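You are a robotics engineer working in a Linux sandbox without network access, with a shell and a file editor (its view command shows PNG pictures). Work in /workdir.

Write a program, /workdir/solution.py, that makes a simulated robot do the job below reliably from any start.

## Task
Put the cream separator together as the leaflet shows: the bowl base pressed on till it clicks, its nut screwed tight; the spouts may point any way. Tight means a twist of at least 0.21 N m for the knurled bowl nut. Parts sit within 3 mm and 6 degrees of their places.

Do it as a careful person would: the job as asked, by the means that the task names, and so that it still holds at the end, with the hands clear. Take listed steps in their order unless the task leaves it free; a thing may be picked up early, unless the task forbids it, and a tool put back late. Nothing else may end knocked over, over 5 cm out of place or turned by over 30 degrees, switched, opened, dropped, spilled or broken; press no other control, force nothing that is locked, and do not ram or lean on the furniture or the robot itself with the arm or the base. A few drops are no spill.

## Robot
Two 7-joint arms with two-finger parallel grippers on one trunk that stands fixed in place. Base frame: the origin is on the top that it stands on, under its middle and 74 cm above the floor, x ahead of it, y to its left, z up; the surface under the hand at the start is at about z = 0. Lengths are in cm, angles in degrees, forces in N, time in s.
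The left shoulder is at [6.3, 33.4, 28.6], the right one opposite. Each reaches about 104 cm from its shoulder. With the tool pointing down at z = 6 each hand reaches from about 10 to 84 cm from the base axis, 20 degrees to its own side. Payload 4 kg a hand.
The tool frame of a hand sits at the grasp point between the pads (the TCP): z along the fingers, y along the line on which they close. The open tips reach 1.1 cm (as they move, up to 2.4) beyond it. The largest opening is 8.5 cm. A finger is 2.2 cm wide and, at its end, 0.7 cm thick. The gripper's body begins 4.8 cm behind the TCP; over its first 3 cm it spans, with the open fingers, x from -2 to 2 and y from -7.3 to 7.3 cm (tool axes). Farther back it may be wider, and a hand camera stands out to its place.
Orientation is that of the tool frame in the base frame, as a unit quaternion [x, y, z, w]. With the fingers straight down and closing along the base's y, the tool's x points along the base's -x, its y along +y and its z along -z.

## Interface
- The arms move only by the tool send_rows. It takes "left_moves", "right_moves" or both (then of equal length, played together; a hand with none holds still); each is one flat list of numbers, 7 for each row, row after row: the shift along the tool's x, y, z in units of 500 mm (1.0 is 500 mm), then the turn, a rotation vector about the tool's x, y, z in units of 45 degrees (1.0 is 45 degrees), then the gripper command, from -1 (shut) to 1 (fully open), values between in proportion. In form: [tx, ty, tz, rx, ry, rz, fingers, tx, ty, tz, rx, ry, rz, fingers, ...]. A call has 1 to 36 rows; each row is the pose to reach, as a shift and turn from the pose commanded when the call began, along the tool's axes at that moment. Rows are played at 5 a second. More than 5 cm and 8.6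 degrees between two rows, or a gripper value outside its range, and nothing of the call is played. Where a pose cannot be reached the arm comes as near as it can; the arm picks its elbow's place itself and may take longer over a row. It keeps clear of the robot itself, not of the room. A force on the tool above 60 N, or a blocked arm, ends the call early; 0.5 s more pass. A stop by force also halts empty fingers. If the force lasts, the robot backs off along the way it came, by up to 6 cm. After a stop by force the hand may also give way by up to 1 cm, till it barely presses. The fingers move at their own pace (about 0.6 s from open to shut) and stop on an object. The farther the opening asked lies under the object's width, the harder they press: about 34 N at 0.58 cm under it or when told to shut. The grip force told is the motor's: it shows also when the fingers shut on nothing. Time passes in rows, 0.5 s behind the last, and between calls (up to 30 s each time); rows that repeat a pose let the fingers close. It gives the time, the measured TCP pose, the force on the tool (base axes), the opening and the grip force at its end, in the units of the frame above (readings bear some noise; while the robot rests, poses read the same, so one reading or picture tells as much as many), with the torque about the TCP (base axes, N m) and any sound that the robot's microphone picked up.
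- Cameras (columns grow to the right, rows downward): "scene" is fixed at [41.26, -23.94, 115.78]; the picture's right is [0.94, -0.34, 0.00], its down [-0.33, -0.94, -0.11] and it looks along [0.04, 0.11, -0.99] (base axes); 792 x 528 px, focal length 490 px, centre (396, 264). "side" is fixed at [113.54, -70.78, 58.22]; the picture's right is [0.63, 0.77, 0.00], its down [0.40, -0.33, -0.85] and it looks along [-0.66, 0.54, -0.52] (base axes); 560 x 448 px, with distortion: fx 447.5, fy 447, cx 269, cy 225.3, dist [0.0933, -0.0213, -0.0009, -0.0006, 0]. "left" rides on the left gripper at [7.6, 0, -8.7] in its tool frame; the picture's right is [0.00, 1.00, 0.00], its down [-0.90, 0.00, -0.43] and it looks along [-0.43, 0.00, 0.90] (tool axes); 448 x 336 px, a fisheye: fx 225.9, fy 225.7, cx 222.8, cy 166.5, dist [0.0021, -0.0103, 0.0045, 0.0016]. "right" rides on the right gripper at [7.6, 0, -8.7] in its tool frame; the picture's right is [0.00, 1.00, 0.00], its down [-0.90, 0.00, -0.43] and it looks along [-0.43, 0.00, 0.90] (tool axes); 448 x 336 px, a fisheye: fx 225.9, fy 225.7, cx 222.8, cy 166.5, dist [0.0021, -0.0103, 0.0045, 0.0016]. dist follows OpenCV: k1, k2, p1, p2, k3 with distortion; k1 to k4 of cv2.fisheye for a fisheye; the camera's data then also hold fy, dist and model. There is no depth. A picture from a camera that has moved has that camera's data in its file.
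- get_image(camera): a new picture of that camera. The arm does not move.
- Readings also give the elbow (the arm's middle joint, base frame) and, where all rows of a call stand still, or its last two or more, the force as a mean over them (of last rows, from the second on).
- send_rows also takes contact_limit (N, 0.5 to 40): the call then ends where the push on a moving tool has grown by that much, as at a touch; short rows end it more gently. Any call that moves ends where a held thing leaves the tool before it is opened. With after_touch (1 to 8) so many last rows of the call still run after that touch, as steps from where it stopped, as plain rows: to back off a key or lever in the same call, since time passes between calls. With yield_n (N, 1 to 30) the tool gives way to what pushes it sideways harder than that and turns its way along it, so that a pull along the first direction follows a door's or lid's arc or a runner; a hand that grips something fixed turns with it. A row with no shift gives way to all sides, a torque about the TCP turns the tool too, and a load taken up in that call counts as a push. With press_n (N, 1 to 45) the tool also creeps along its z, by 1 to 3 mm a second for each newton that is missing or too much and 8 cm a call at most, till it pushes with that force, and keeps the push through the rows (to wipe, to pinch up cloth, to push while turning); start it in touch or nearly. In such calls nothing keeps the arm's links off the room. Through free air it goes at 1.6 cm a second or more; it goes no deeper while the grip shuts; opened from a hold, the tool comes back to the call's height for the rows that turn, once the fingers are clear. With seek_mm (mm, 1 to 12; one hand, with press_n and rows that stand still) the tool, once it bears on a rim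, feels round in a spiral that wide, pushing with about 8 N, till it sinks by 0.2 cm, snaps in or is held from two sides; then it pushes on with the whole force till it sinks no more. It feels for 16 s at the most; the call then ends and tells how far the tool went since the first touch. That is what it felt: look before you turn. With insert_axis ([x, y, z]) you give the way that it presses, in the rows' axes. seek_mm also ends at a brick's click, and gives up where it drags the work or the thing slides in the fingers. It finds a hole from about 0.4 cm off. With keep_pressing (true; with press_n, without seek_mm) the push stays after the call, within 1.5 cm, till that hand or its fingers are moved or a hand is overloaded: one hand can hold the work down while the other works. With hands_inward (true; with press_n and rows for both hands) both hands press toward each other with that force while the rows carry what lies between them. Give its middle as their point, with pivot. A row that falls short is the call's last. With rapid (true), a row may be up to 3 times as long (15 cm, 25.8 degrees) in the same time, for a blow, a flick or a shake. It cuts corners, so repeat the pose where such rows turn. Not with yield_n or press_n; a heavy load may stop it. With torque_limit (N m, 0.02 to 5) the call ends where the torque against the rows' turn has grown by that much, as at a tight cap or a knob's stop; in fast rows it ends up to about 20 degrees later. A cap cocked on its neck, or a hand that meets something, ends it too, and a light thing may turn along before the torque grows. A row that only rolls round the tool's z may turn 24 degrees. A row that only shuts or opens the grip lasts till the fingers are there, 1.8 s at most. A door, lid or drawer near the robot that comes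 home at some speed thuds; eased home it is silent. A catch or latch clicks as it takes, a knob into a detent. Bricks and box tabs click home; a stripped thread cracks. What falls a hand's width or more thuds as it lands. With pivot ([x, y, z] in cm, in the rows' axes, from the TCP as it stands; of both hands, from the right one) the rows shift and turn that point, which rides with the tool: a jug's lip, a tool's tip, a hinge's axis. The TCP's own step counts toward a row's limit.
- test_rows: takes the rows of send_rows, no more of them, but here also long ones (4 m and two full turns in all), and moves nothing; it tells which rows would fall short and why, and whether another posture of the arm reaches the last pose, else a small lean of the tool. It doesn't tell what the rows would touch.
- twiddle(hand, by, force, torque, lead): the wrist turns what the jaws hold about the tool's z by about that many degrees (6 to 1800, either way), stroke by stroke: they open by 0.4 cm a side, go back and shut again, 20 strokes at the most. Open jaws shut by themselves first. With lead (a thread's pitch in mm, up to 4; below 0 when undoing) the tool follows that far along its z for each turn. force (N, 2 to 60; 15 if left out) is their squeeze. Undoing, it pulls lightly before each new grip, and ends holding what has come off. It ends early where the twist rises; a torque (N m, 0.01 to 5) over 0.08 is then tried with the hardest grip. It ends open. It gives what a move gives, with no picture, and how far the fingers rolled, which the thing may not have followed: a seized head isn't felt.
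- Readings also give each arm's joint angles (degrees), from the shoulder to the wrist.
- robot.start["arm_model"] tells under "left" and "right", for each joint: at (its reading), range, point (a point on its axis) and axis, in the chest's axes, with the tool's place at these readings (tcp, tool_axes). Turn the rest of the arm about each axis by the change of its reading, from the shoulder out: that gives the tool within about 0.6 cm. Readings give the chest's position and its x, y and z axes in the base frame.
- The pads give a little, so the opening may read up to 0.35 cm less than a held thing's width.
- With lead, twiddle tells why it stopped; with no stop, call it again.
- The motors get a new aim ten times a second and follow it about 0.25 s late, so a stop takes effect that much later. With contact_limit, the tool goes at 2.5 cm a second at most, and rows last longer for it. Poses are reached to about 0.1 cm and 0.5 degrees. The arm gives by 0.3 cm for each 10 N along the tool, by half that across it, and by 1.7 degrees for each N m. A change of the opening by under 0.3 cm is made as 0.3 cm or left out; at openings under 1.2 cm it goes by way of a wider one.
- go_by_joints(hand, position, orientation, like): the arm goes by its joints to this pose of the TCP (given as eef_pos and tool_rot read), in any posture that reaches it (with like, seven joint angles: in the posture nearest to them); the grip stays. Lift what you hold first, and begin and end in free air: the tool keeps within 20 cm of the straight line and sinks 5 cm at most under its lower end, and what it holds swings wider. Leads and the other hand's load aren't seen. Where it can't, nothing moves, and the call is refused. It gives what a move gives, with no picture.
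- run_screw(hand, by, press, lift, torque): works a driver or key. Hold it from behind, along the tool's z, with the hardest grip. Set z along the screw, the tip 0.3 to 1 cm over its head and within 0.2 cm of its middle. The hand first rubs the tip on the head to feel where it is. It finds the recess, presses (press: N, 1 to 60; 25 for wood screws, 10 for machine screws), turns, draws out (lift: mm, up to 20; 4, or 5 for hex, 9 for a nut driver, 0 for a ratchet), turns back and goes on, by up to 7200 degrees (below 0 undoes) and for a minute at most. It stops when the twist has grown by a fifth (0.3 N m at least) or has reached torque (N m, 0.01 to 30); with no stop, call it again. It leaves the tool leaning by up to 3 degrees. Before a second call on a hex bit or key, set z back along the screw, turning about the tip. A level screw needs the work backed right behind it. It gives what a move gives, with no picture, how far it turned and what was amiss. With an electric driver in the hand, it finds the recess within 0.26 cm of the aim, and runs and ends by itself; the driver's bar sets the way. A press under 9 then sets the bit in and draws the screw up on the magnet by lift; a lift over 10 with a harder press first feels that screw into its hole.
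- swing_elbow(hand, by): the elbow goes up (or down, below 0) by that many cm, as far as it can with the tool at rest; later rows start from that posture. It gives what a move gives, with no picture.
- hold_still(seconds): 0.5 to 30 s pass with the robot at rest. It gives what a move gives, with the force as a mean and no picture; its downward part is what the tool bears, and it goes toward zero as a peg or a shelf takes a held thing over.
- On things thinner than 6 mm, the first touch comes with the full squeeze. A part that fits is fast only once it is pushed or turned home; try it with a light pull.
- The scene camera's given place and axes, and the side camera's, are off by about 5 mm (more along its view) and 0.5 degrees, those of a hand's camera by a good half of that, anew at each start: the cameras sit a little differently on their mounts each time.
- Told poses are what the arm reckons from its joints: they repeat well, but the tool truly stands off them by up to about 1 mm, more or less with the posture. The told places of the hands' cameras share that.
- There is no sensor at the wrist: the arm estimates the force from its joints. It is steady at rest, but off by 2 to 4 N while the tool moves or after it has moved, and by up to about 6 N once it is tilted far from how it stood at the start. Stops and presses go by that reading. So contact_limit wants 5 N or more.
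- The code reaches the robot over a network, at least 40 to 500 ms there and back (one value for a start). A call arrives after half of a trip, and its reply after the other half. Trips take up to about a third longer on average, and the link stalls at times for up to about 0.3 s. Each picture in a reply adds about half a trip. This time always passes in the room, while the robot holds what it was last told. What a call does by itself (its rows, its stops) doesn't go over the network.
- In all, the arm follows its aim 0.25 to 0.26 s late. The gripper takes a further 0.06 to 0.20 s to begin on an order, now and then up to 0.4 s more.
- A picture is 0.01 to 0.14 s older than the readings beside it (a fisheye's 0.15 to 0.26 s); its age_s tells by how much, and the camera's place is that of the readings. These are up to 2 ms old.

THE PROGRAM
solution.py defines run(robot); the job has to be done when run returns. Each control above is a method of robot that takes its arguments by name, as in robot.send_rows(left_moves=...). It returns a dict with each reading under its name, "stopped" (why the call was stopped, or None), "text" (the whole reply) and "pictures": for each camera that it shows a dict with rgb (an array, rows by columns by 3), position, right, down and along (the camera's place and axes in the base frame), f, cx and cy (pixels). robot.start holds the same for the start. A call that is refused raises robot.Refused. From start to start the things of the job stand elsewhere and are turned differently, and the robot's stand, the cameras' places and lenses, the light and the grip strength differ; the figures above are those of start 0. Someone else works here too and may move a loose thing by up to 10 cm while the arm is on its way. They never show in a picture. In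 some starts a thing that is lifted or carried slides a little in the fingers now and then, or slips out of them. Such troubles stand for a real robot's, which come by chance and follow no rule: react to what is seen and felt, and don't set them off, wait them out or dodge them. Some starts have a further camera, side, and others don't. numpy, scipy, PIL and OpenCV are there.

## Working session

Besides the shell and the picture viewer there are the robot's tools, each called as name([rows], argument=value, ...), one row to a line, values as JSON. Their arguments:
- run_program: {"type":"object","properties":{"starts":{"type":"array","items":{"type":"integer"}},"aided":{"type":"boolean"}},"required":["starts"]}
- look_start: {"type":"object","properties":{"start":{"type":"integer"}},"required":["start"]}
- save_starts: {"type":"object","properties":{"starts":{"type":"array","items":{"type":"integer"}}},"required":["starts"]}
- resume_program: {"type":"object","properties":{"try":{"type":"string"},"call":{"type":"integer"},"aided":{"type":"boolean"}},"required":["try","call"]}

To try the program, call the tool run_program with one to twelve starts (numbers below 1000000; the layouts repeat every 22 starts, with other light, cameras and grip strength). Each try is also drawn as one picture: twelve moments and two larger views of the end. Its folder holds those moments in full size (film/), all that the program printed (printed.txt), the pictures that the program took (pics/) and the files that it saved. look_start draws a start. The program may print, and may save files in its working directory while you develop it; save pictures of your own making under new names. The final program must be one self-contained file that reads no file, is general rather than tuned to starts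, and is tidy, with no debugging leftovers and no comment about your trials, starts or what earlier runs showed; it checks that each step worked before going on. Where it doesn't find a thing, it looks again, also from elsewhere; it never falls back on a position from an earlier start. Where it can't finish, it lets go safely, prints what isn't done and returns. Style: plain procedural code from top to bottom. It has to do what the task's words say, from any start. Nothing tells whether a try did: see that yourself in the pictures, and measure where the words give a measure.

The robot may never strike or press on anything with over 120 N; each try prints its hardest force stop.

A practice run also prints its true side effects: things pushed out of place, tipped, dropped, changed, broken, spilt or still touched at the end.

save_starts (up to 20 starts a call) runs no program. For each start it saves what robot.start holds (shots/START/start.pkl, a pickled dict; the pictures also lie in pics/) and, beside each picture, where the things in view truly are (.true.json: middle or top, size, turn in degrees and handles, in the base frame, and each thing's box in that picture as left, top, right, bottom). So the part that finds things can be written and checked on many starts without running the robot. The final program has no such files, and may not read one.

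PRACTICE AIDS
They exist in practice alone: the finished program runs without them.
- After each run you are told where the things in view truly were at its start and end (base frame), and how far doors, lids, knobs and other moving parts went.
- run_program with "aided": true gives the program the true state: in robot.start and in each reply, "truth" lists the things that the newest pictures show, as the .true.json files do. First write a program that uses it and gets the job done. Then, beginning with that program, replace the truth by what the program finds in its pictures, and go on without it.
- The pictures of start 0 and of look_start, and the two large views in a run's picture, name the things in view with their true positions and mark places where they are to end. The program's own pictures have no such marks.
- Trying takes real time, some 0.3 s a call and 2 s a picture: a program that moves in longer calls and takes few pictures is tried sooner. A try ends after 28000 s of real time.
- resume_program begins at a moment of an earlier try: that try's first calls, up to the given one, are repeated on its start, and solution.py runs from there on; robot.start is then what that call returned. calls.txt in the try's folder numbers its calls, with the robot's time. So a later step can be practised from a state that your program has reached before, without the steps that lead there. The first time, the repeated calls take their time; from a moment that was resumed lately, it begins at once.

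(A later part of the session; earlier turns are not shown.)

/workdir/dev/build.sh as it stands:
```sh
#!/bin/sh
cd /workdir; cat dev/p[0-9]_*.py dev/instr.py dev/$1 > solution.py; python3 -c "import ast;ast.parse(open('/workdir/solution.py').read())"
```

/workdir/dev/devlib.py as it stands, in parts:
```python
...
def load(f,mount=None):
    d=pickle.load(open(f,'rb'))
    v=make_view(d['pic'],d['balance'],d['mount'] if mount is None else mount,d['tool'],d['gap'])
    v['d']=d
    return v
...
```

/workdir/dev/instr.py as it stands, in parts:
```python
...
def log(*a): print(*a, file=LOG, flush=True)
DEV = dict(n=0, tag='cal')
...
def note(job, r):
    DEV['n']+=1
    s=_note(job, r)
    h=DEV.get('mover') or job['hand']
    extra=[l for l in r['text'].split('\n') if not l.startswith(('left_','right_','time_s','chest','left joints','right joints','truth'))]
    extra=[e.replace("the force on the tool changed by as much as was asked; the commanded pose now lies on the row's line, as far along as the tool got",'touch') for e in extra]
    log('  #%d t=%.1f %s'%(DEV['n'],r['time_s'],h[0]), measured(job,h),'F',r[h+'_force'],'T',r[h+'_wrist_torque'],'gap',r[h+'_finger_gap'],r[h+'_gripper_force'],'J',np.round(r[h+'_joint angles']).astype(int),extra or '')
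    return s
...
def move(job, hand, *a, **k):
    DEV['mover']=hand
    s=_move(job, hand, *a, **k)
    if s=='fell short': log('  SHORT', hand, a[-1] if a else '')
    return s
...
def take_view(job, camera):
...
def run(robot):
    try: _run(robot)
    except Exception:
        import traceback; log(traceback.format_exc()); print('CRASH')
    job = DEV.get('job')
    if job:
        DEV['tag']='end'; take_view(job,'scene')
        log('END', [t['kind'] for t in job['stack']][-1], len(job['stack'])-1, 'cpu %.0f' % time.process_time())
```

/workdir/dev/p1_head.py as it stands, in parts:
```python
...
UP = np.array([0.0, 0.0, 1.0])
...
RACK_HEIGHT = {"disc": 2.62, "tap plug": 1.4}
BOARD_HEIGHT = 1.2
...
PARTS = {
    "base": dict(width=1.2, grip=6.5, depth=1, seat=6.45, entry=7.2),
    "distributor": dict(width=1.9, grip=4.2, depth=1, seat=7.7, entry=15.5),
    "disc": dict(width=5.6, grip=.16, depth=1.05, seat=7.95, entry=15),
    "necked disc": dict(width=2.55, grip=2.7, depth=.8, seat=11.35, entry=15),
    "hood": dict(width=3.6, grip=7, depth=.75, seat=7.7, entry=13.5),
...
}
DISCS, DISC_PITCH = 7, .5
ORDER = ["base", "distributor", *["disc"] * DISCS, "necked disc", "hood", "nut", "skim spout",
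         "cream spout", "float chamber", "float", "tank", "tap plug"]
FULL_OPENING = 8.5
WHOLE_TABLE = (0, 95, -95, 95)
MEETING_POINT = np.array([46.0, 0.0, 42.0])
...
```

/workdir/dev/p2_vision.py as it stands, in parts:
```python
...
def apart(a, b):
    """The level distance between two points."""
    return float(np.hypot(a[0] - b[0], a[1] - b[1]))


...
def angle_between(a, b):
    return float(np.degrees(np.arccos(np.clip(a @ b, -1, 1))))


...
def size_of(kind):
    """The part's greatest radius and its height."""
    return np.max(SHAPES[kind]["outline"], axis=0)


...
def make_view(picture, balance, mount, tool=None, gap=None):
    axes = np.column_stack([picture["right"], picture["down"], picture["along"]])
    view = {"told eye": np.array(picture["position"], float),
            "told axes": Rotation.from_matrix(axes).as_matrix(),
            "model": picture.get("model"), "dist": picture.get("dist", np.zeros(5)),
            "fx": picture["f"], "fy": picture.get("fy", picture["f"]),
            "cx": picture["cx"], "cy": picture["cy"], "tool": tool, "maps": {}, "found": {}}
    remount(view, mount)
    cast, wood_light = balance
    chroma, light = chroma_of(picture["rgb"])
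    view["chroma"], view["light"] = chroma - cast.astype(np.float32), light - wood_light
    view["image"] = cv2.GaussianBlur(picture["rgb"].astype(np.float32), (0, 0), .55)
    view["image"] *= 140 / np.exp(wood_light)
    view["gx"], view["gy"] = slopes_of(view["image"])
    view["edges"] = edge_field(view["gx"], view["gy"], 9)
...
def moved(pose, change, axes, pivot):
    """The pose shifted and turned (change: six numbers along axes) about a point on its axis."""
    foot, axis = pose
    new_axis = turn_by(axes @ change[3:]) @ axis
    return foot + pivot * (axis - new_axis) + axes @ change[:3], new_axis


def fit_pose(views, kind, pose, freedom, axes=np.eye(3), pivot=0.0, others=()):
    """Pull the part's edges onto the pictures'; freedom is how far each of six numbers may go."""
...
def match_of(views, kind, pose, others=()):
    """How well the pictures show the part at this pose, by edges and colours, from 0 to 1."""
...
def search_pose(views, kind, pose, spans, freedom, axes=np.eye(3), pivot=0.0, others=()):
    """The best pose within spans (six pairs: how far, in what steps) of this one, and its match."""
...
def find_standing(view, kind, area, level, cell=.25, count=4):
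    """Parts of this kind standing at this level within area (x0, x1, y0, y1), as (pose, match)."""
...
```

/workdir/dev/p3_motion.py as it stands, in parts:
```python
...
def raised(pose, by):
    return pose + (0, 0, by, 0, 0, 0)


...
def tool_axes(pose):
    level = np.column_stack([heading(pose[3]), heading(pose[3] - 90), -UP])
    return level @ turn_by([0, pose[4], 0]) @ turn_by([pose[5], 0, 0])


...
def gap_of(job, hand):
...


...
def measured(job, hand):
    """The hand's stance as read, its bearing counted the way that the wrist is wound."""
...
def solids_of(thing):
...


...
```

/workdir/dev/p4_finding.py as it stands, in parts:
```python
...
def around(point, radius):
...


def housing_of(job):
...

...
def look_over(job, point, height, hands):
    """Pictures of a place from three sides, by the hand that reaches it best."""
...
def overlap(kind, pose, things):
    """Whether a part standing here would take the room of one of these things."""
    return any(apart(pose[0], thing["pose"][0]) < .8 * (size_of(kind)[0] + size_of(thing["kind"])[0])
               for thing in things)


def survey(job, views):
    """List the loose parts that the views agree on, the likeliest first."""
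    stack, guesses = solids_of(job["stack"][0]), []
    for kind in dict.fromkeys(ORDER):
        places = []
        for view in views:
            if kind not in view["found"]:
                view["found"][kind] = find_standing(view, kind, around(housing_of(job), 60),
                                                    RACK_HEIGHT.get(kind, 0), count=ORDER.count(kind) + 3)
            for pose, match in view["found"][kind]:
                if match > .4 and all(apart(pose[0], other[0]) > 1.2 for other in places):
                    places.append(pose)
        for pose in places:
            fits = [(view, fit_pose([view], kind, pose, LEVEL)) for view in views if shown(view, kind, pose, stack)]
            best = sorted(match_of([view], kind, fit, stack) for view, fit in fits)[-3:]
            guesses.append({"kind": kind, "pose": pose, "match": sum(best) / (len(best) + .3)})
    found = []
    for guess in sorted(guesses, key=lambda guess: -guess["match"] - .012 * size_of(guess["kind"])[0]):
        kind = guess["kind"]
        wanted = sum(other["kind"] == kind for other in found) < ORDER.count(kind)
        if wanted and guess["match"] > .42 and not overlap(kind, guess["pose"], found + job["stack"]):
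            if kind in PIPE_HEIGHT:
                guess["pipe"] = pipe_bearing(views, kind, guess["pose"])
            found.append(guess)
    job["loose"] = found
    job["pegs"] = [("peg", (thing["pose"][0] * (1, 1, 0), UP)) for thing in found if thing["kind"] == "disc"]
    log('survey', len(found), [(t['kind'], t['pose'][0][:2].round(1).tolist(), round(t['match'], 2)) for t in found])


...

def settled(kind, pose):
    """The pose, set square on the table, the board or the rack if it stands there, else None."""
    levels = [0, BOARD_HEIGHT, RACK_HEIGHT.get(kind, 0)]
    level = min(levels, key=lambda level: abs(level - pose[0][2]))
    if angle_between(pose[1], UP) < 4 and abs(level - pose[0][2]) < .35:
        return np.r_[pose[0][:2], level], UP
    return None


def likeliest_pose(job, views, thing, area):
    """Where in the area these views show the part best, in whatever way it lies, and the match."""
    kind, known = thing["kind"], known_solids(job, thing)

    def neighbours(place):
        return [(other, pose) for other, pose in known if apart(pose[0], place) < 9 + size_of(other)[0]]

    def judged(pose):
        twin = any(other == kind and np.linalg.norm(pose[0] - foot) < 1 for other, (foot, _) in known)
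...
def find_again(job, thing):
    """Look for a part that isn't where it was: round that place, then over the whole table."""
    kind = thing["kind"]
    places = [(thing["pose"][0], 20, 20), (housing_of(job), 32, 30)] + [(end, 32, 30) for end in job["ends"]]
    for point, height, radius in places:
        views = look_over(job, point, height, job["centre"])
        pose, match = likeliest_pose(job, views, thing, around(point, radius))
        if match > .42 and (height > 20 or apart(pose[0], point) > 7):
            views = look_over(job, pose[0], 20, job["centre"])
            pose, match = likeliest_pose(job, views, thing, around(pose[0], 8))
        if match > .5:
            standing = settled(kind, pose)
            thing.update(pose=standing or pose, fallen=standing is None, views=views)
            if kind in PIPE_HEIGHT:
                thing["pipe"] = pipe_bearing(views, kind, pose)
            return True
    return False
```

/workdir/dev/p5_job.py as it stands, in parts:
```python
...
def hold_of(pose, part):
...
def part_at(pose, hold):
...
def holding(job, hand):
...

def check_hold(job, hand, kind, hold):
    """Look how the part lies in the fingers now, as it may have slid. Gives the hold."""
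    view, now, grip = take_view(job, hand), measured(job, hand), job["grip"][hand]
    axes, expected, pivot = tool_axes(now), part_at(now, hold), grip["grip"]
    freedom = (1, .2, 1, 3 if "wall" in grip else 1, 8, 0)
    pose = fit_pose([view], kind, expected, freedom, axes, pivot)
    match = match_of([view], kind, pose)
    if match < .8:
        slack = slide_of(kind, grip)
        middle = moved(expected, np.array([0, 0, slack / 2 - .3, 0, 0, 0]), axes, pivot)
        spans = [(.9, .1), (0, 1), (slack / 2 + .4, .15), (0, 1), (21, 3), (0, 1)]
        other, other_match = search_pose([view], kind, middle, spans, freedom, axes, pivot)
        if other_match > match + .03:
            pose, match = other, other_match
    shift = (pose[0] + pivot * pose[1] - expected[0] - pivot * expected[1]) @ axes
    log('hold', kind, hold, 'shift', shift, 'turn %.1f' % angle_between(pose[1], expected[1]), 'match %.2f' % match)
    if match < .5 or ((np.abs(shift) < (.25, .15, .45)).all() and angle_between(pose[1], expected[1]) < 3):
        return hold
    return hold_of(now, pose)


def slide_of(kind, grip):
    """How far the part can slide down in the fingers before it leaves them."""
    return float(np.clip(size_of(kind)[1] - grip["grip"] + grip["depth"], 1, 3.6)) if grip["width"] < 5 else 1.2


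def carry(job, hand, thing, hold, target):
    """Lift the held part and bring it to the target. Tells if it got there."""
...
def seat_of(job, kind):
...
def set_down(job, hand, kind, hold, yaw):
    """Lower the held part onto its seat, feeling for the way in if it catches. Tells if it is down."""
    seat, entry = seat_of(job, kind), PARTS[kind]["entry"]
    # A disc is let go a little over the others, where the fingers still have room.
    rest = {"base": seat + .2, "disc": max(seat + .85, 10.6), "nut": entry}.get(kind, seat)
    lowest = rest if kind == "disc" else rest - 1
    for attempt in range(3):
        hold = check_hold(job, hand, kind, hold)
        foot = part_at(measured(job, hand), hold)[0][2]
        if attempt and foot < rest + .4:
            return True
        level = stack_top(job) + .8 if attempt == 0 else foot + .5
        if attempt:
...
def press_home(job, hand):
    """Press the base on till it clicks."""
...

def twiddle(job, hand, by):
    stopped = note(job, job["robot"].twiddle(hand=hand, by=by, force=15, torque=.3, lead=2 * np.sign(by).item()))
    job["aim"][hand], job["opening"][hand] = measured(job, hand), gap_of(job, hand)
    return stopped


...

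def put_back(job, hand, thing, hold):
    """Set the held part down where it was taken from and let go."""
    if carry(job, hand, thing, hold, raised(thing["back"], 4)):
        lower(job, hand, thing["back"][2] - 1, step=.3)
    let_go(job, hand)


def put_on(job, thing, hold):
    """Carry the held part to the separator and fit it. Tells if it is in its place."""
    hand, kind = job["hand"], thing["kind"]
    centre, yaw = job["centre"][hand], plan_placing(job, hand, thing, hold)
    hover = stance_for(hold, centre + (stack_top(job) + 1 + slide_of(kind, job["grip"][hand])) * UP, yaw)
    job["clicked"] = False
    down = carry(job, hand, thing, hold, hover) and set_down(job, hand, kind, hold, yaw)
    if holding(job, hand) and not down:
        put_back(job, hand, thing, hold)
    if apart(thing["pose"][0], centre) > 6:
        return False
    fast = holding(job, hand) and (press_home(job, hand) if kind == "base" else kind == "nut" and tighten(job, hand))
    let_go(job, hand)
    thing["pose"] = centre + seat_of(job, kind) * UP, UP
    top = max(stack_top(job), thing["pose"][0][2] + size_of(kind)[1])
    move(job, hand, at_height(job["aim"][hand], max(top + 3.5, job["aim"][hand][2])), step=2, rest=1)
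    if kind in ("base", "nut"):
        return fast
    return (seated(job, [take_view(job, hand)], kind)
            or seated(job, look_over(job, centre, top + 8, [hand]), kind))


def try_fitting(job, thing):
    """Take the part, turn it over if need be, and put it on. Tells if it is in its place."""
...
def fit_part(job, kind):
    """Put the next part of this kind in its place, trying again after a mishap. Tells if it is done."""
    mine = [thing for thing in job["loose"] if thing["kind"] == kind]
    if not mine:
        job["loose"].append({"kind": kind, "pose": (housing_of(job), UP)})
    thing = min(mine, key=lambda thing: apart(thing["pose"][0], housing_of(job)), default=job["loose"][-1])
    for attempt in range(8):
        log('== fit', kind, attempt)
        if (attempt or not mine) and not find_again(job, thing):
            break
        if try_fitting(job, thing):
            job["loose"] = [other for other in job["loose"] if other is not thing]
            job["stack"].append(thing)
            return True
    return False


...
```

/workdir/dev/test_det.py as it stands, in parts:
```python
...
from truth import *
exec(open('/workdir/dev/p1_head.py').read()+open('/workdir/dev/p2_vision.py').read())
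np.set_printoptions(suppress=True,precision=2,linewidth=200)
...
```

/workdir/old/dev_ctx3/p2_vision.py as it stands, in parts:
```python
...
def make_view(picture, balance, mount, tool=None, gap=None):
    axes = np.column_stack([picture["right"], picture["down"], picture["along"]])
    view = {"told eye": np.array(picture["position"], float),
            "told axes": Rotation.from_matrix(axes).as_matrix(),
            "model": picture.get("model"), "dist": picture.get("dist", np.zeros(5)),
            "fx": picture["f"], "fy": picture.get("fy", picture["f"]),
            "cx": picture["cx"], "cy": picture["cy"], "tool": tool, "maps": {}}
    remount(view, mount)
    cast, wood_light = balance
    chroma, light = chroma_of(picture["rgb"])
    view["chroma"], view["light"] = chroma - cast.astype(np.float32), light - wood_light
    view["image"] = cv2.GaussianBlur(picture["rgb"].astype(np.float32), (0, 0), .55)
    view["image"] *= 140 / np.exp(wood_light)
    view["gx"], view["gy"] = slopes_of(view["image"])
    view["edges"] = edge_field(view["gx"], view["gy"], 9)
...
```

```bash
cd /workdir; python3 - <<'E'
import re
def sub(f, a, b):
    s=open(f).read(); assert s.count(a)==1, (f, a, s.count(a)); open(f,'w').write(s.replace(a,b))
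p1,p4,p5='dev/p1_head.py','dev/p4_finding.py','dev/p5_job.py'
sub(p1,'DISCS, DISC_PITCH = 7, .5\n','DISCS, DISC_PITCH = 7, .5\nTHREAD_PITCH, NUT_TORQUE = .2, .3\n')
sub(p5,'''    # A disc is let go a little over the others, where the fingers still have room.
    rest = {"base": seat + .2, "disc": max(seat + .85, 10.6), "nut": entry}.get(kind, seat)''',
'''    # A disc is let go on the distributor's tube, while the fingers and the palm still have room.
    rest = {"base": seat + .2, "disc": max(seat + .85, 11.3), "nut": entry}.get(kind, seat)''')
s=open(p5).read()
a=s.index('def check_hold('); b=s.index('def slide_of(')
s=s[:a]+'''def check_hold(job, hand, kind, hold):
    """Look how the part lies in the fingers now, as it may have slid. Gives the hold."""
    view, now, grip = take_view(job, hand), measured(job, hand), job["grip"][hand]
    axes, expected, pivot = tool_axes(now), part_at(now, hold), grip["grip"]
    pose = fit_pose([view], kind, expected, (1, .2, 1, 0, 0, 0), axes, pivot)
    match, slack = match_of([view], kind, pose), slide_of(kind, grip)
    log('steady', kind, (pose[0] - expected[0]) @ axes, 'match %.2f' % match)
    if match < .8:
        middle = moved(expected, np.array([0, 0, slack / 2 - .3, 0, 0, 0]), axes, pivot)
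        spans = [(.9, .1), (0, 1), (slack / 2 + .4, .15), (0, 1), (21, 3), (0, 1)]
        freedom = (1, .2, 1, 3 if "wall" in grip else 1, 8, 0)
        other, other_match = search_pose([view], kind, middle, spans, freedom, axes, pivot)
        if other_match > match + .09:
            pose, match = other, other_match
    shift = (pose[0] + pivot * pose[1] - expected[0] - pivot * expected[1]) @ axes
    log('hold', kind, hold, 'shift', shift, 'turn %.1f' % angle_between(pose[1], expected[1]), 'match %.2f' % match)
    if match < .5 or ((np.abs(shift) < (.25, .2, .45)).all() and angle_between(pose[1], expected[1]) < 3):
        return hold
    return hold_of(now, pose)


'''+s[b:]
a=s.index('def twiddle('); b=s.index('def put_back(')
s=s[:a]+'''def twiddle(job, hand, by, torque):
    lead = 10 * THREAD_PITCH * (1 if by > 0 else -1)
    stopped = note(job, job["robot"].twiddle(hand=hand, by=by, force=15, torque=torque, lead=lead))
    job["aim"][hand], job["opening"][hand] = measured(job, hand), gap_of(job, hand)
    return stopped


def tighten(job, hand, hold):
    """Screw the nut down. Tells if it ran down the thread and is tight; if it binds, undo it."""
    start, rolled = job["aim"][hand], 0
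    thread = part_at(start, hold)[0][2] - PARTS["nut"]["seat"]
    for _ in range(6):
        stopped = twiddle(job, hand, 1800, NUT_TORQUE)
        rolled += job["reading"]["fingers rolled"]
        sunk = min(rolled / 360 * THREAD_PITCH, thread)
        if stopped:
            break
        move(job, hand, raised(start, -sunk))
    log('tighten', stopped, rolled, thread, sunk, start[2] - job["aim"][hand][2])
    if not stopped or "torque" not in stopped:
        return False
    if thread - sunk > .6:
        twiddle(job, hand, -min(rolled + 90, 800), 2 * NUT_TORQUE)
    return thread - sunk <= .6


def on_seat(job, kind, pose):
    """Whether the part at this pose is at its place on the separator."""
    return on_spindle(job, pose) and abs(pose[0][2] - seat_of(job, kind)) < .55


def seated(job, views, kind):
    """Whether these pictures show the part at its place on the separator."""
    seat = job["centre"][job["hand"]] + seat_of(job, kind) * UP
    below = [solid for thing in job["stack"] for solid in solids_of(thing)]
    spans = [(0, 1), (0, 1), (1.5, .15), (0, 1), (0, 1), (0, 1)]
    pose, match = search_pose(views, kind, (seat, UP), spans, (.1, .1, 1, 1.5, 1.5, 0), others=below)
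    log('seated', kind, len(views), pose[0] - seat, 'tilt %.1f' % angle_between(pose[1], UP), 'match %.2f' % match)
    return match > .45 and on_seat(job, kind, pose)


'''+s[b:]
open(p5,'w').write(s)
sub(p5,'''    job["clicked"] = False
    down = carry(job, hand, thing, hold, hover) and set_down(job, hand, kind, hold, yaw)
''','''    job["clicked"] = False
    started = kind in FASTENED and on_spindle(job, thing["pose"]) and thing["pose"][0][2] < PARTS[kind]["entry"] + .3
    down = started or (carry(job, hand, thing, hold, hover) and set_down(job, hand, kind, hold, yaw))
''')
sub(p5,'''    fast = holding(job, hand) and (press_home(job, hand) if kind == "base" else kind == "nut" and tighten(job, hand))
''','''    fast = kind not in FASTENED
    if not fast and holding(job, hand):
        fast = press_home(job, hand) if kind == "base" else tighten(job, hand, hold)
''')
sub(p5,'''    if kind in ("base", "nut"):
        return fast
    return (seated(job, [take_view(job, hand)], kind)
            or seated(job, look_over(job, centre, top + 8, [hand]), kind))
''','''    return fast and (seated(job, [take_view(job, hand)], kind)
                     or seated(job, look_over(job, centre, top + 8, [hand]), kind))
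''')
sub(p5,'''        if try_fitting(job, thing):
''','''        if (kind not in FASTENED and on_seat(job, kind, thing["pose"])) or try_fitting(job, thing):
''')
sub(p1,'FULL_OPENING = 8.5\n','FASTENED = ("base", "nut")\nFULL_OPENING = 8.5\n')
s=open(p4).read()
a=s.index('def settled('); b=s.index('def likeliest_pose(')
s=s[:a]+'''def on_spindle(job, pose):
    return apart(pose[0], housing_of(job)) < .45 and pose[0][2] > 5 and angle_between(pose[1], UP) < 6


def settled(job, kind, pose):
    """The pose, set square if the part stands on the spindle, the table, the board or the rack, else None."""
    if on_spindle(job, pose):
        return housing_of(job) + pose[0][2] * UP, UP
    levels = [0, BOARD_HEIGHT, RACK_HEIGHT.get(kind, 0)]
    level = min(levels, key=lambda level: abs(level - pose[0][2]))
    if angle_between(pose[1], UP) < 4 and abs(level - pose[0][2]) < .35:
        return np.r_[pose[0][:2], level], UP
    return None


'''+s[b:]
open(p4,'w').write(s)
sub(p4,'''            standing = settled(kind, pose)
''','''            if kind == "nut" and pose[1][2] < 0:
                pose = pose[0] + size_of(kind)[1] * pose[1], -pose[1]
            standing = settled(job, kind, pose)
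''')
sub(p4,'''    return any(apart(pose[0], thing["pose"][0]) < .8 * (size_of(kind)[0] + size_of(thing["kind"])[0])
               for thing in things)''','''    return pose[0][2] < 5 and any(
        apart(pose[0], thing["pose"][0]) < .8 * (size_of(kind)[0] + size_of(thing["kind"])[0]) for thing in things)''')
E
cat >> dev/instr.py <<'E'
_check_hold = check_hold
def check_hold(job, hand, kind, hold):
    new = _check_hold(job, hand, kind, hold)
    pickle.dump(dict(kind=kind,hold=hold,new=new,grip=job['grip'][hand],view='v%03d_%s_%s.pkl'%(DEV['n'],hand,DEV['tag'].replace(' ',''))),open('h%03d.pkl'%DEV['n'],'wb'))
    return new
E
cat > dev/e5.py <<'E'
def run(robot):
    r=robot.twiddle(hand='right',by=30,force=15,torque=.3,lead=2)
    print({k:v for k,v in r.items() if not k.startswith(('left','right','pictures','text','truth'))})
E
sh dev/build.sh e5.py
```

```text
(no output)
```

run_program(starts=[0], aided=true)

```text
start 0: the program ran to its end; ended at 3 s after 1 calls; force stops 0; side effects: none; picture: runs/016_start0/film.png
truly, at the start (base frame, cm): bowl distributor middle [55.2, -34.8, 3.0], turned 139.0 degrees; bowl disc middle [79.2, -30.7, 3.5], turned 135.0 degrees; bowl disc middle [73.9, -25.4, 3.5], turned 135.0 degrees; bowl disc middle [68.6, -20.1, 3.5], turned 135.0 degrees; bowl disc middle [63.3, -14.8, 3.5], turned 135.0 degrees; bowl disc middle [73.9, -36.1, 3.5], turned 135.0 degrees; bowl disc middle [68.6, -30.8, 3.5], turned 135.0 degrees; bowl disc middle [63.3, -25.5, 3.5], turned 135.0 degrees; necked disc middle [61.1, -40.5, 1.7], turned 148.0 degrees; bowl hood middle [72.5, -48.3, 3.9], turned 142.0 degrees; skim milk spout middle [44.8, 4.3, 3.7], turned -51.0 degrees; cream spout middle [26.9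, 21.4, 2.4], turned -48.0 degrees; float chamber middle [25.1, -5.0, 1.7], turned 129.0 degrees; milk float middle [55.6, -10.7, 1.2], turned 139.0 degrees; milk tank middle [13.6, 9.5, 3.6], turned 146.0 degrees; tap plug middle [57.9, -20.2, 5.1], turned 135.0 degrees
truly, at the end (base frame, cm): bowl distributor middle [55.2, -34.8, 3.0], turned 139.0 degrees; bowl disc middle [79.2, -30.7, 3.5], turned 135.0 degrees; bowl disc middle [73.9, -25.4, 3.5], turned 135.0 degrees; bowl disc middle [68.6, -20.1, 3.5], turned 135.0 degrees; bowl disc middle [63.3, -14.8, 3.5], turned 135.0 degrees; bowl disc middle [73.9, -36.1, 3.5], turned 135.0 degrees; bowl disc middle [68.6, -30.8, 3.5], turned 135.0 degrees; bowl disc middle [63.3, -25.5, 3.5], turned 135.0 degrees; necked disc middle [61.1, -40.5, 1.7], turned 148.0 degrees; bowl hood middle [72.5, -48.3, 3.9], turned 142.0 degrees; skim milk spout middle [44.8, 4.3, 3.7], turned -51.0 degrees; cream spout middle [26.9, 21.4, 2.4], turned -48.0 degrees; float chamber middle [25.1, -5.0, 1.7], turned 129.0 degrees; milk float middle [55.6, -10.7, 1.2], turned 139.0 degrees; milk tank middle [13.6, 9.5, 3.6], turned 146.0 degrees; tap plug middle [57.9, -20.2, 5.1], turned 135.0 degrees
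{'stopped': 'the jaws are shut, and hold nothing', 'time_s': 2.7, 'chest position': [-0.01, 0.01, 28.57], 'chest axes': [[1.0, 0.0, 0.0], [0.0, 1.0, 0.0], [0.0, 0.0, 1.0]], 'fingers rolled': 0.0, 'strokes': 0}
```

```bash
cd /workdir; python3 - <<'E'
def sub(f, a, b):
    s=open(f).read(); assert s.count(a)==1, (f, a, s.count(a)); open(f,'w').write(s.replace(a,b))
p2,p4='dev/p2_vision.py','dev/p4_finding.py'
sub(p4,'''    stack, guesses = solids_of(job["stack"][0]), []
    for kind in dict.fromkeys(ORDER):
        places = []
        for view in views:
            if kind not in view["found"]:
                view["found"][kind] = find_standing(view, kind, around(housing_of(job), 60),
                                                    RACK_HEIGHT.get(kind, 0), count=ORDER.count(kind) + 3)
            for pose''','''    stack, guesses, area = solids_of(job["stack"][0]), [], around(housing_of(job), 60)
    for view in views:
        if "found" not in view:
            view["found"] = {kind: find_standing(view, kind, area, RACK_HEIGHT.get(kind, 0), count=ORDER.count(kind) + 3)
                             for kind in PARTS}
            view["maps"].clear()
    for kind in PARTS:
        places = []
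        for view in views:
            for pose''')
sub(p2,''', "maps": {}, "found": {}}''',''', "maps": {}}''')
sub('dev/instr.py',"""'cpu %.0f' % time.process_time())""","""'cpu %.0f' % time.process_time(), 'rss', __import__('resource').getrusage(0).ru_maxrss//1000)""")
E
cat > tmp/t6.py <<'E'
exec(open('/workdir/dev/devlib.py').read())
import resource
def log(*a): print(*a)
fs=sorted(glob.glob('/workdir/runs/015_start6/v0[0-4]*.pkl'))
print([f.split('/')[-1] for f in fs])
views=[load(f) for f in fs if int(f.split('/')[-1][1:4]) in (4,31,33,35,37,39,41)]
job=dict(stack=[dict(kind='housing',pose=(np.array([36.03,-25.05,0]),UP))])
t=time.process_time(); survey(job,views); print(time.process_time()-t, resource.getrusage(0).ru_maxrss//1000)
t=time.process_time(); print(likeliest_pose(job,views[1:4],job['loose'][-1],around(np.array([36,-45]),30))); print(time.process_time()-t, resource.getrusage(0).ru_maxrss//1000)
E
python3 tmp/t6.py; sh dev/build.sh e0.py
```

```text
['v004_scene_cal.pkl', 'v006_left_cal.pkl', 'v008_left_cal.pkl', 'v010_left_cal.pkl', 'v012_left_cal.pkl', 'v014_left_cal.pkl', 'v016_left_cal.pkl', 'v019_right_cal.pkl', 'v021_right_cal.pkl', 'v023_right_cal.pkl', 'v025_right_cal.pkl', 'v027_right_cal.pkl', 'v029_right_cal.pkl', 'v031_right_cal.pkl', 'v033_right_cal.pkl', 'v035_right_cal.pkl', 'v037_right_cal.pkl', 'v039_right_cal.pkl', 'v041_right_cal.pkl', 'v043_right_base.pkl', 'v045_right_base.pkl']
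survey 18 [('skim spout', [49.7, -10.4], 0.74), ('float chamber', [23.0, -13.9], 0.72), ('hood', [29.4, -67.9], 0.74), ('cream spout', [45.8, 14.7], 0.67), ('float', [47.2, -30.7], 0.7), ('disc', [49.4, -62.8], 0.67), ('disc', [49.3, -40.3], 0.67), ('disc', [41.7, -55.3], 0.66), ('disc', [49.4, -47.8], 0.66), ('nut', [55.8, -27.5], 0.67), ('disc', [49.4, -55.3], 0.65), ('distributor', [30.3, -49.6], 0.63), ('disc', [41.7, -47.8], 0.62), ('tap plug', [41.7, -40.3], 0.64), ('necked disc', [32.5, -59.1], 0.61), ('tank', [30.7, 11.8], 0.54), ('base', [22.4, -32.7], 0.53), ('disc', [41.8, -62.7], 0.52)]
19.768283285 277
likeliest disc [(array([ 41.82, -62.78,   2.55]), array([-0.02,  0.03,  1.  ]), 0.75), (array([ 41.82, -62.78,   2.56]), array([-0.02,  0.03,  1.  ]), 0.75), (array([ 41.82, -62.78,   2.55]), array([-0.02,  0.03,  1.  ]), 0.75)]
((array([ 41.82, -62.78,   2.55]), array([-0.02,  0.03,  1.  ])), 0.7521306826467797)
1.4441242219999992 303
```

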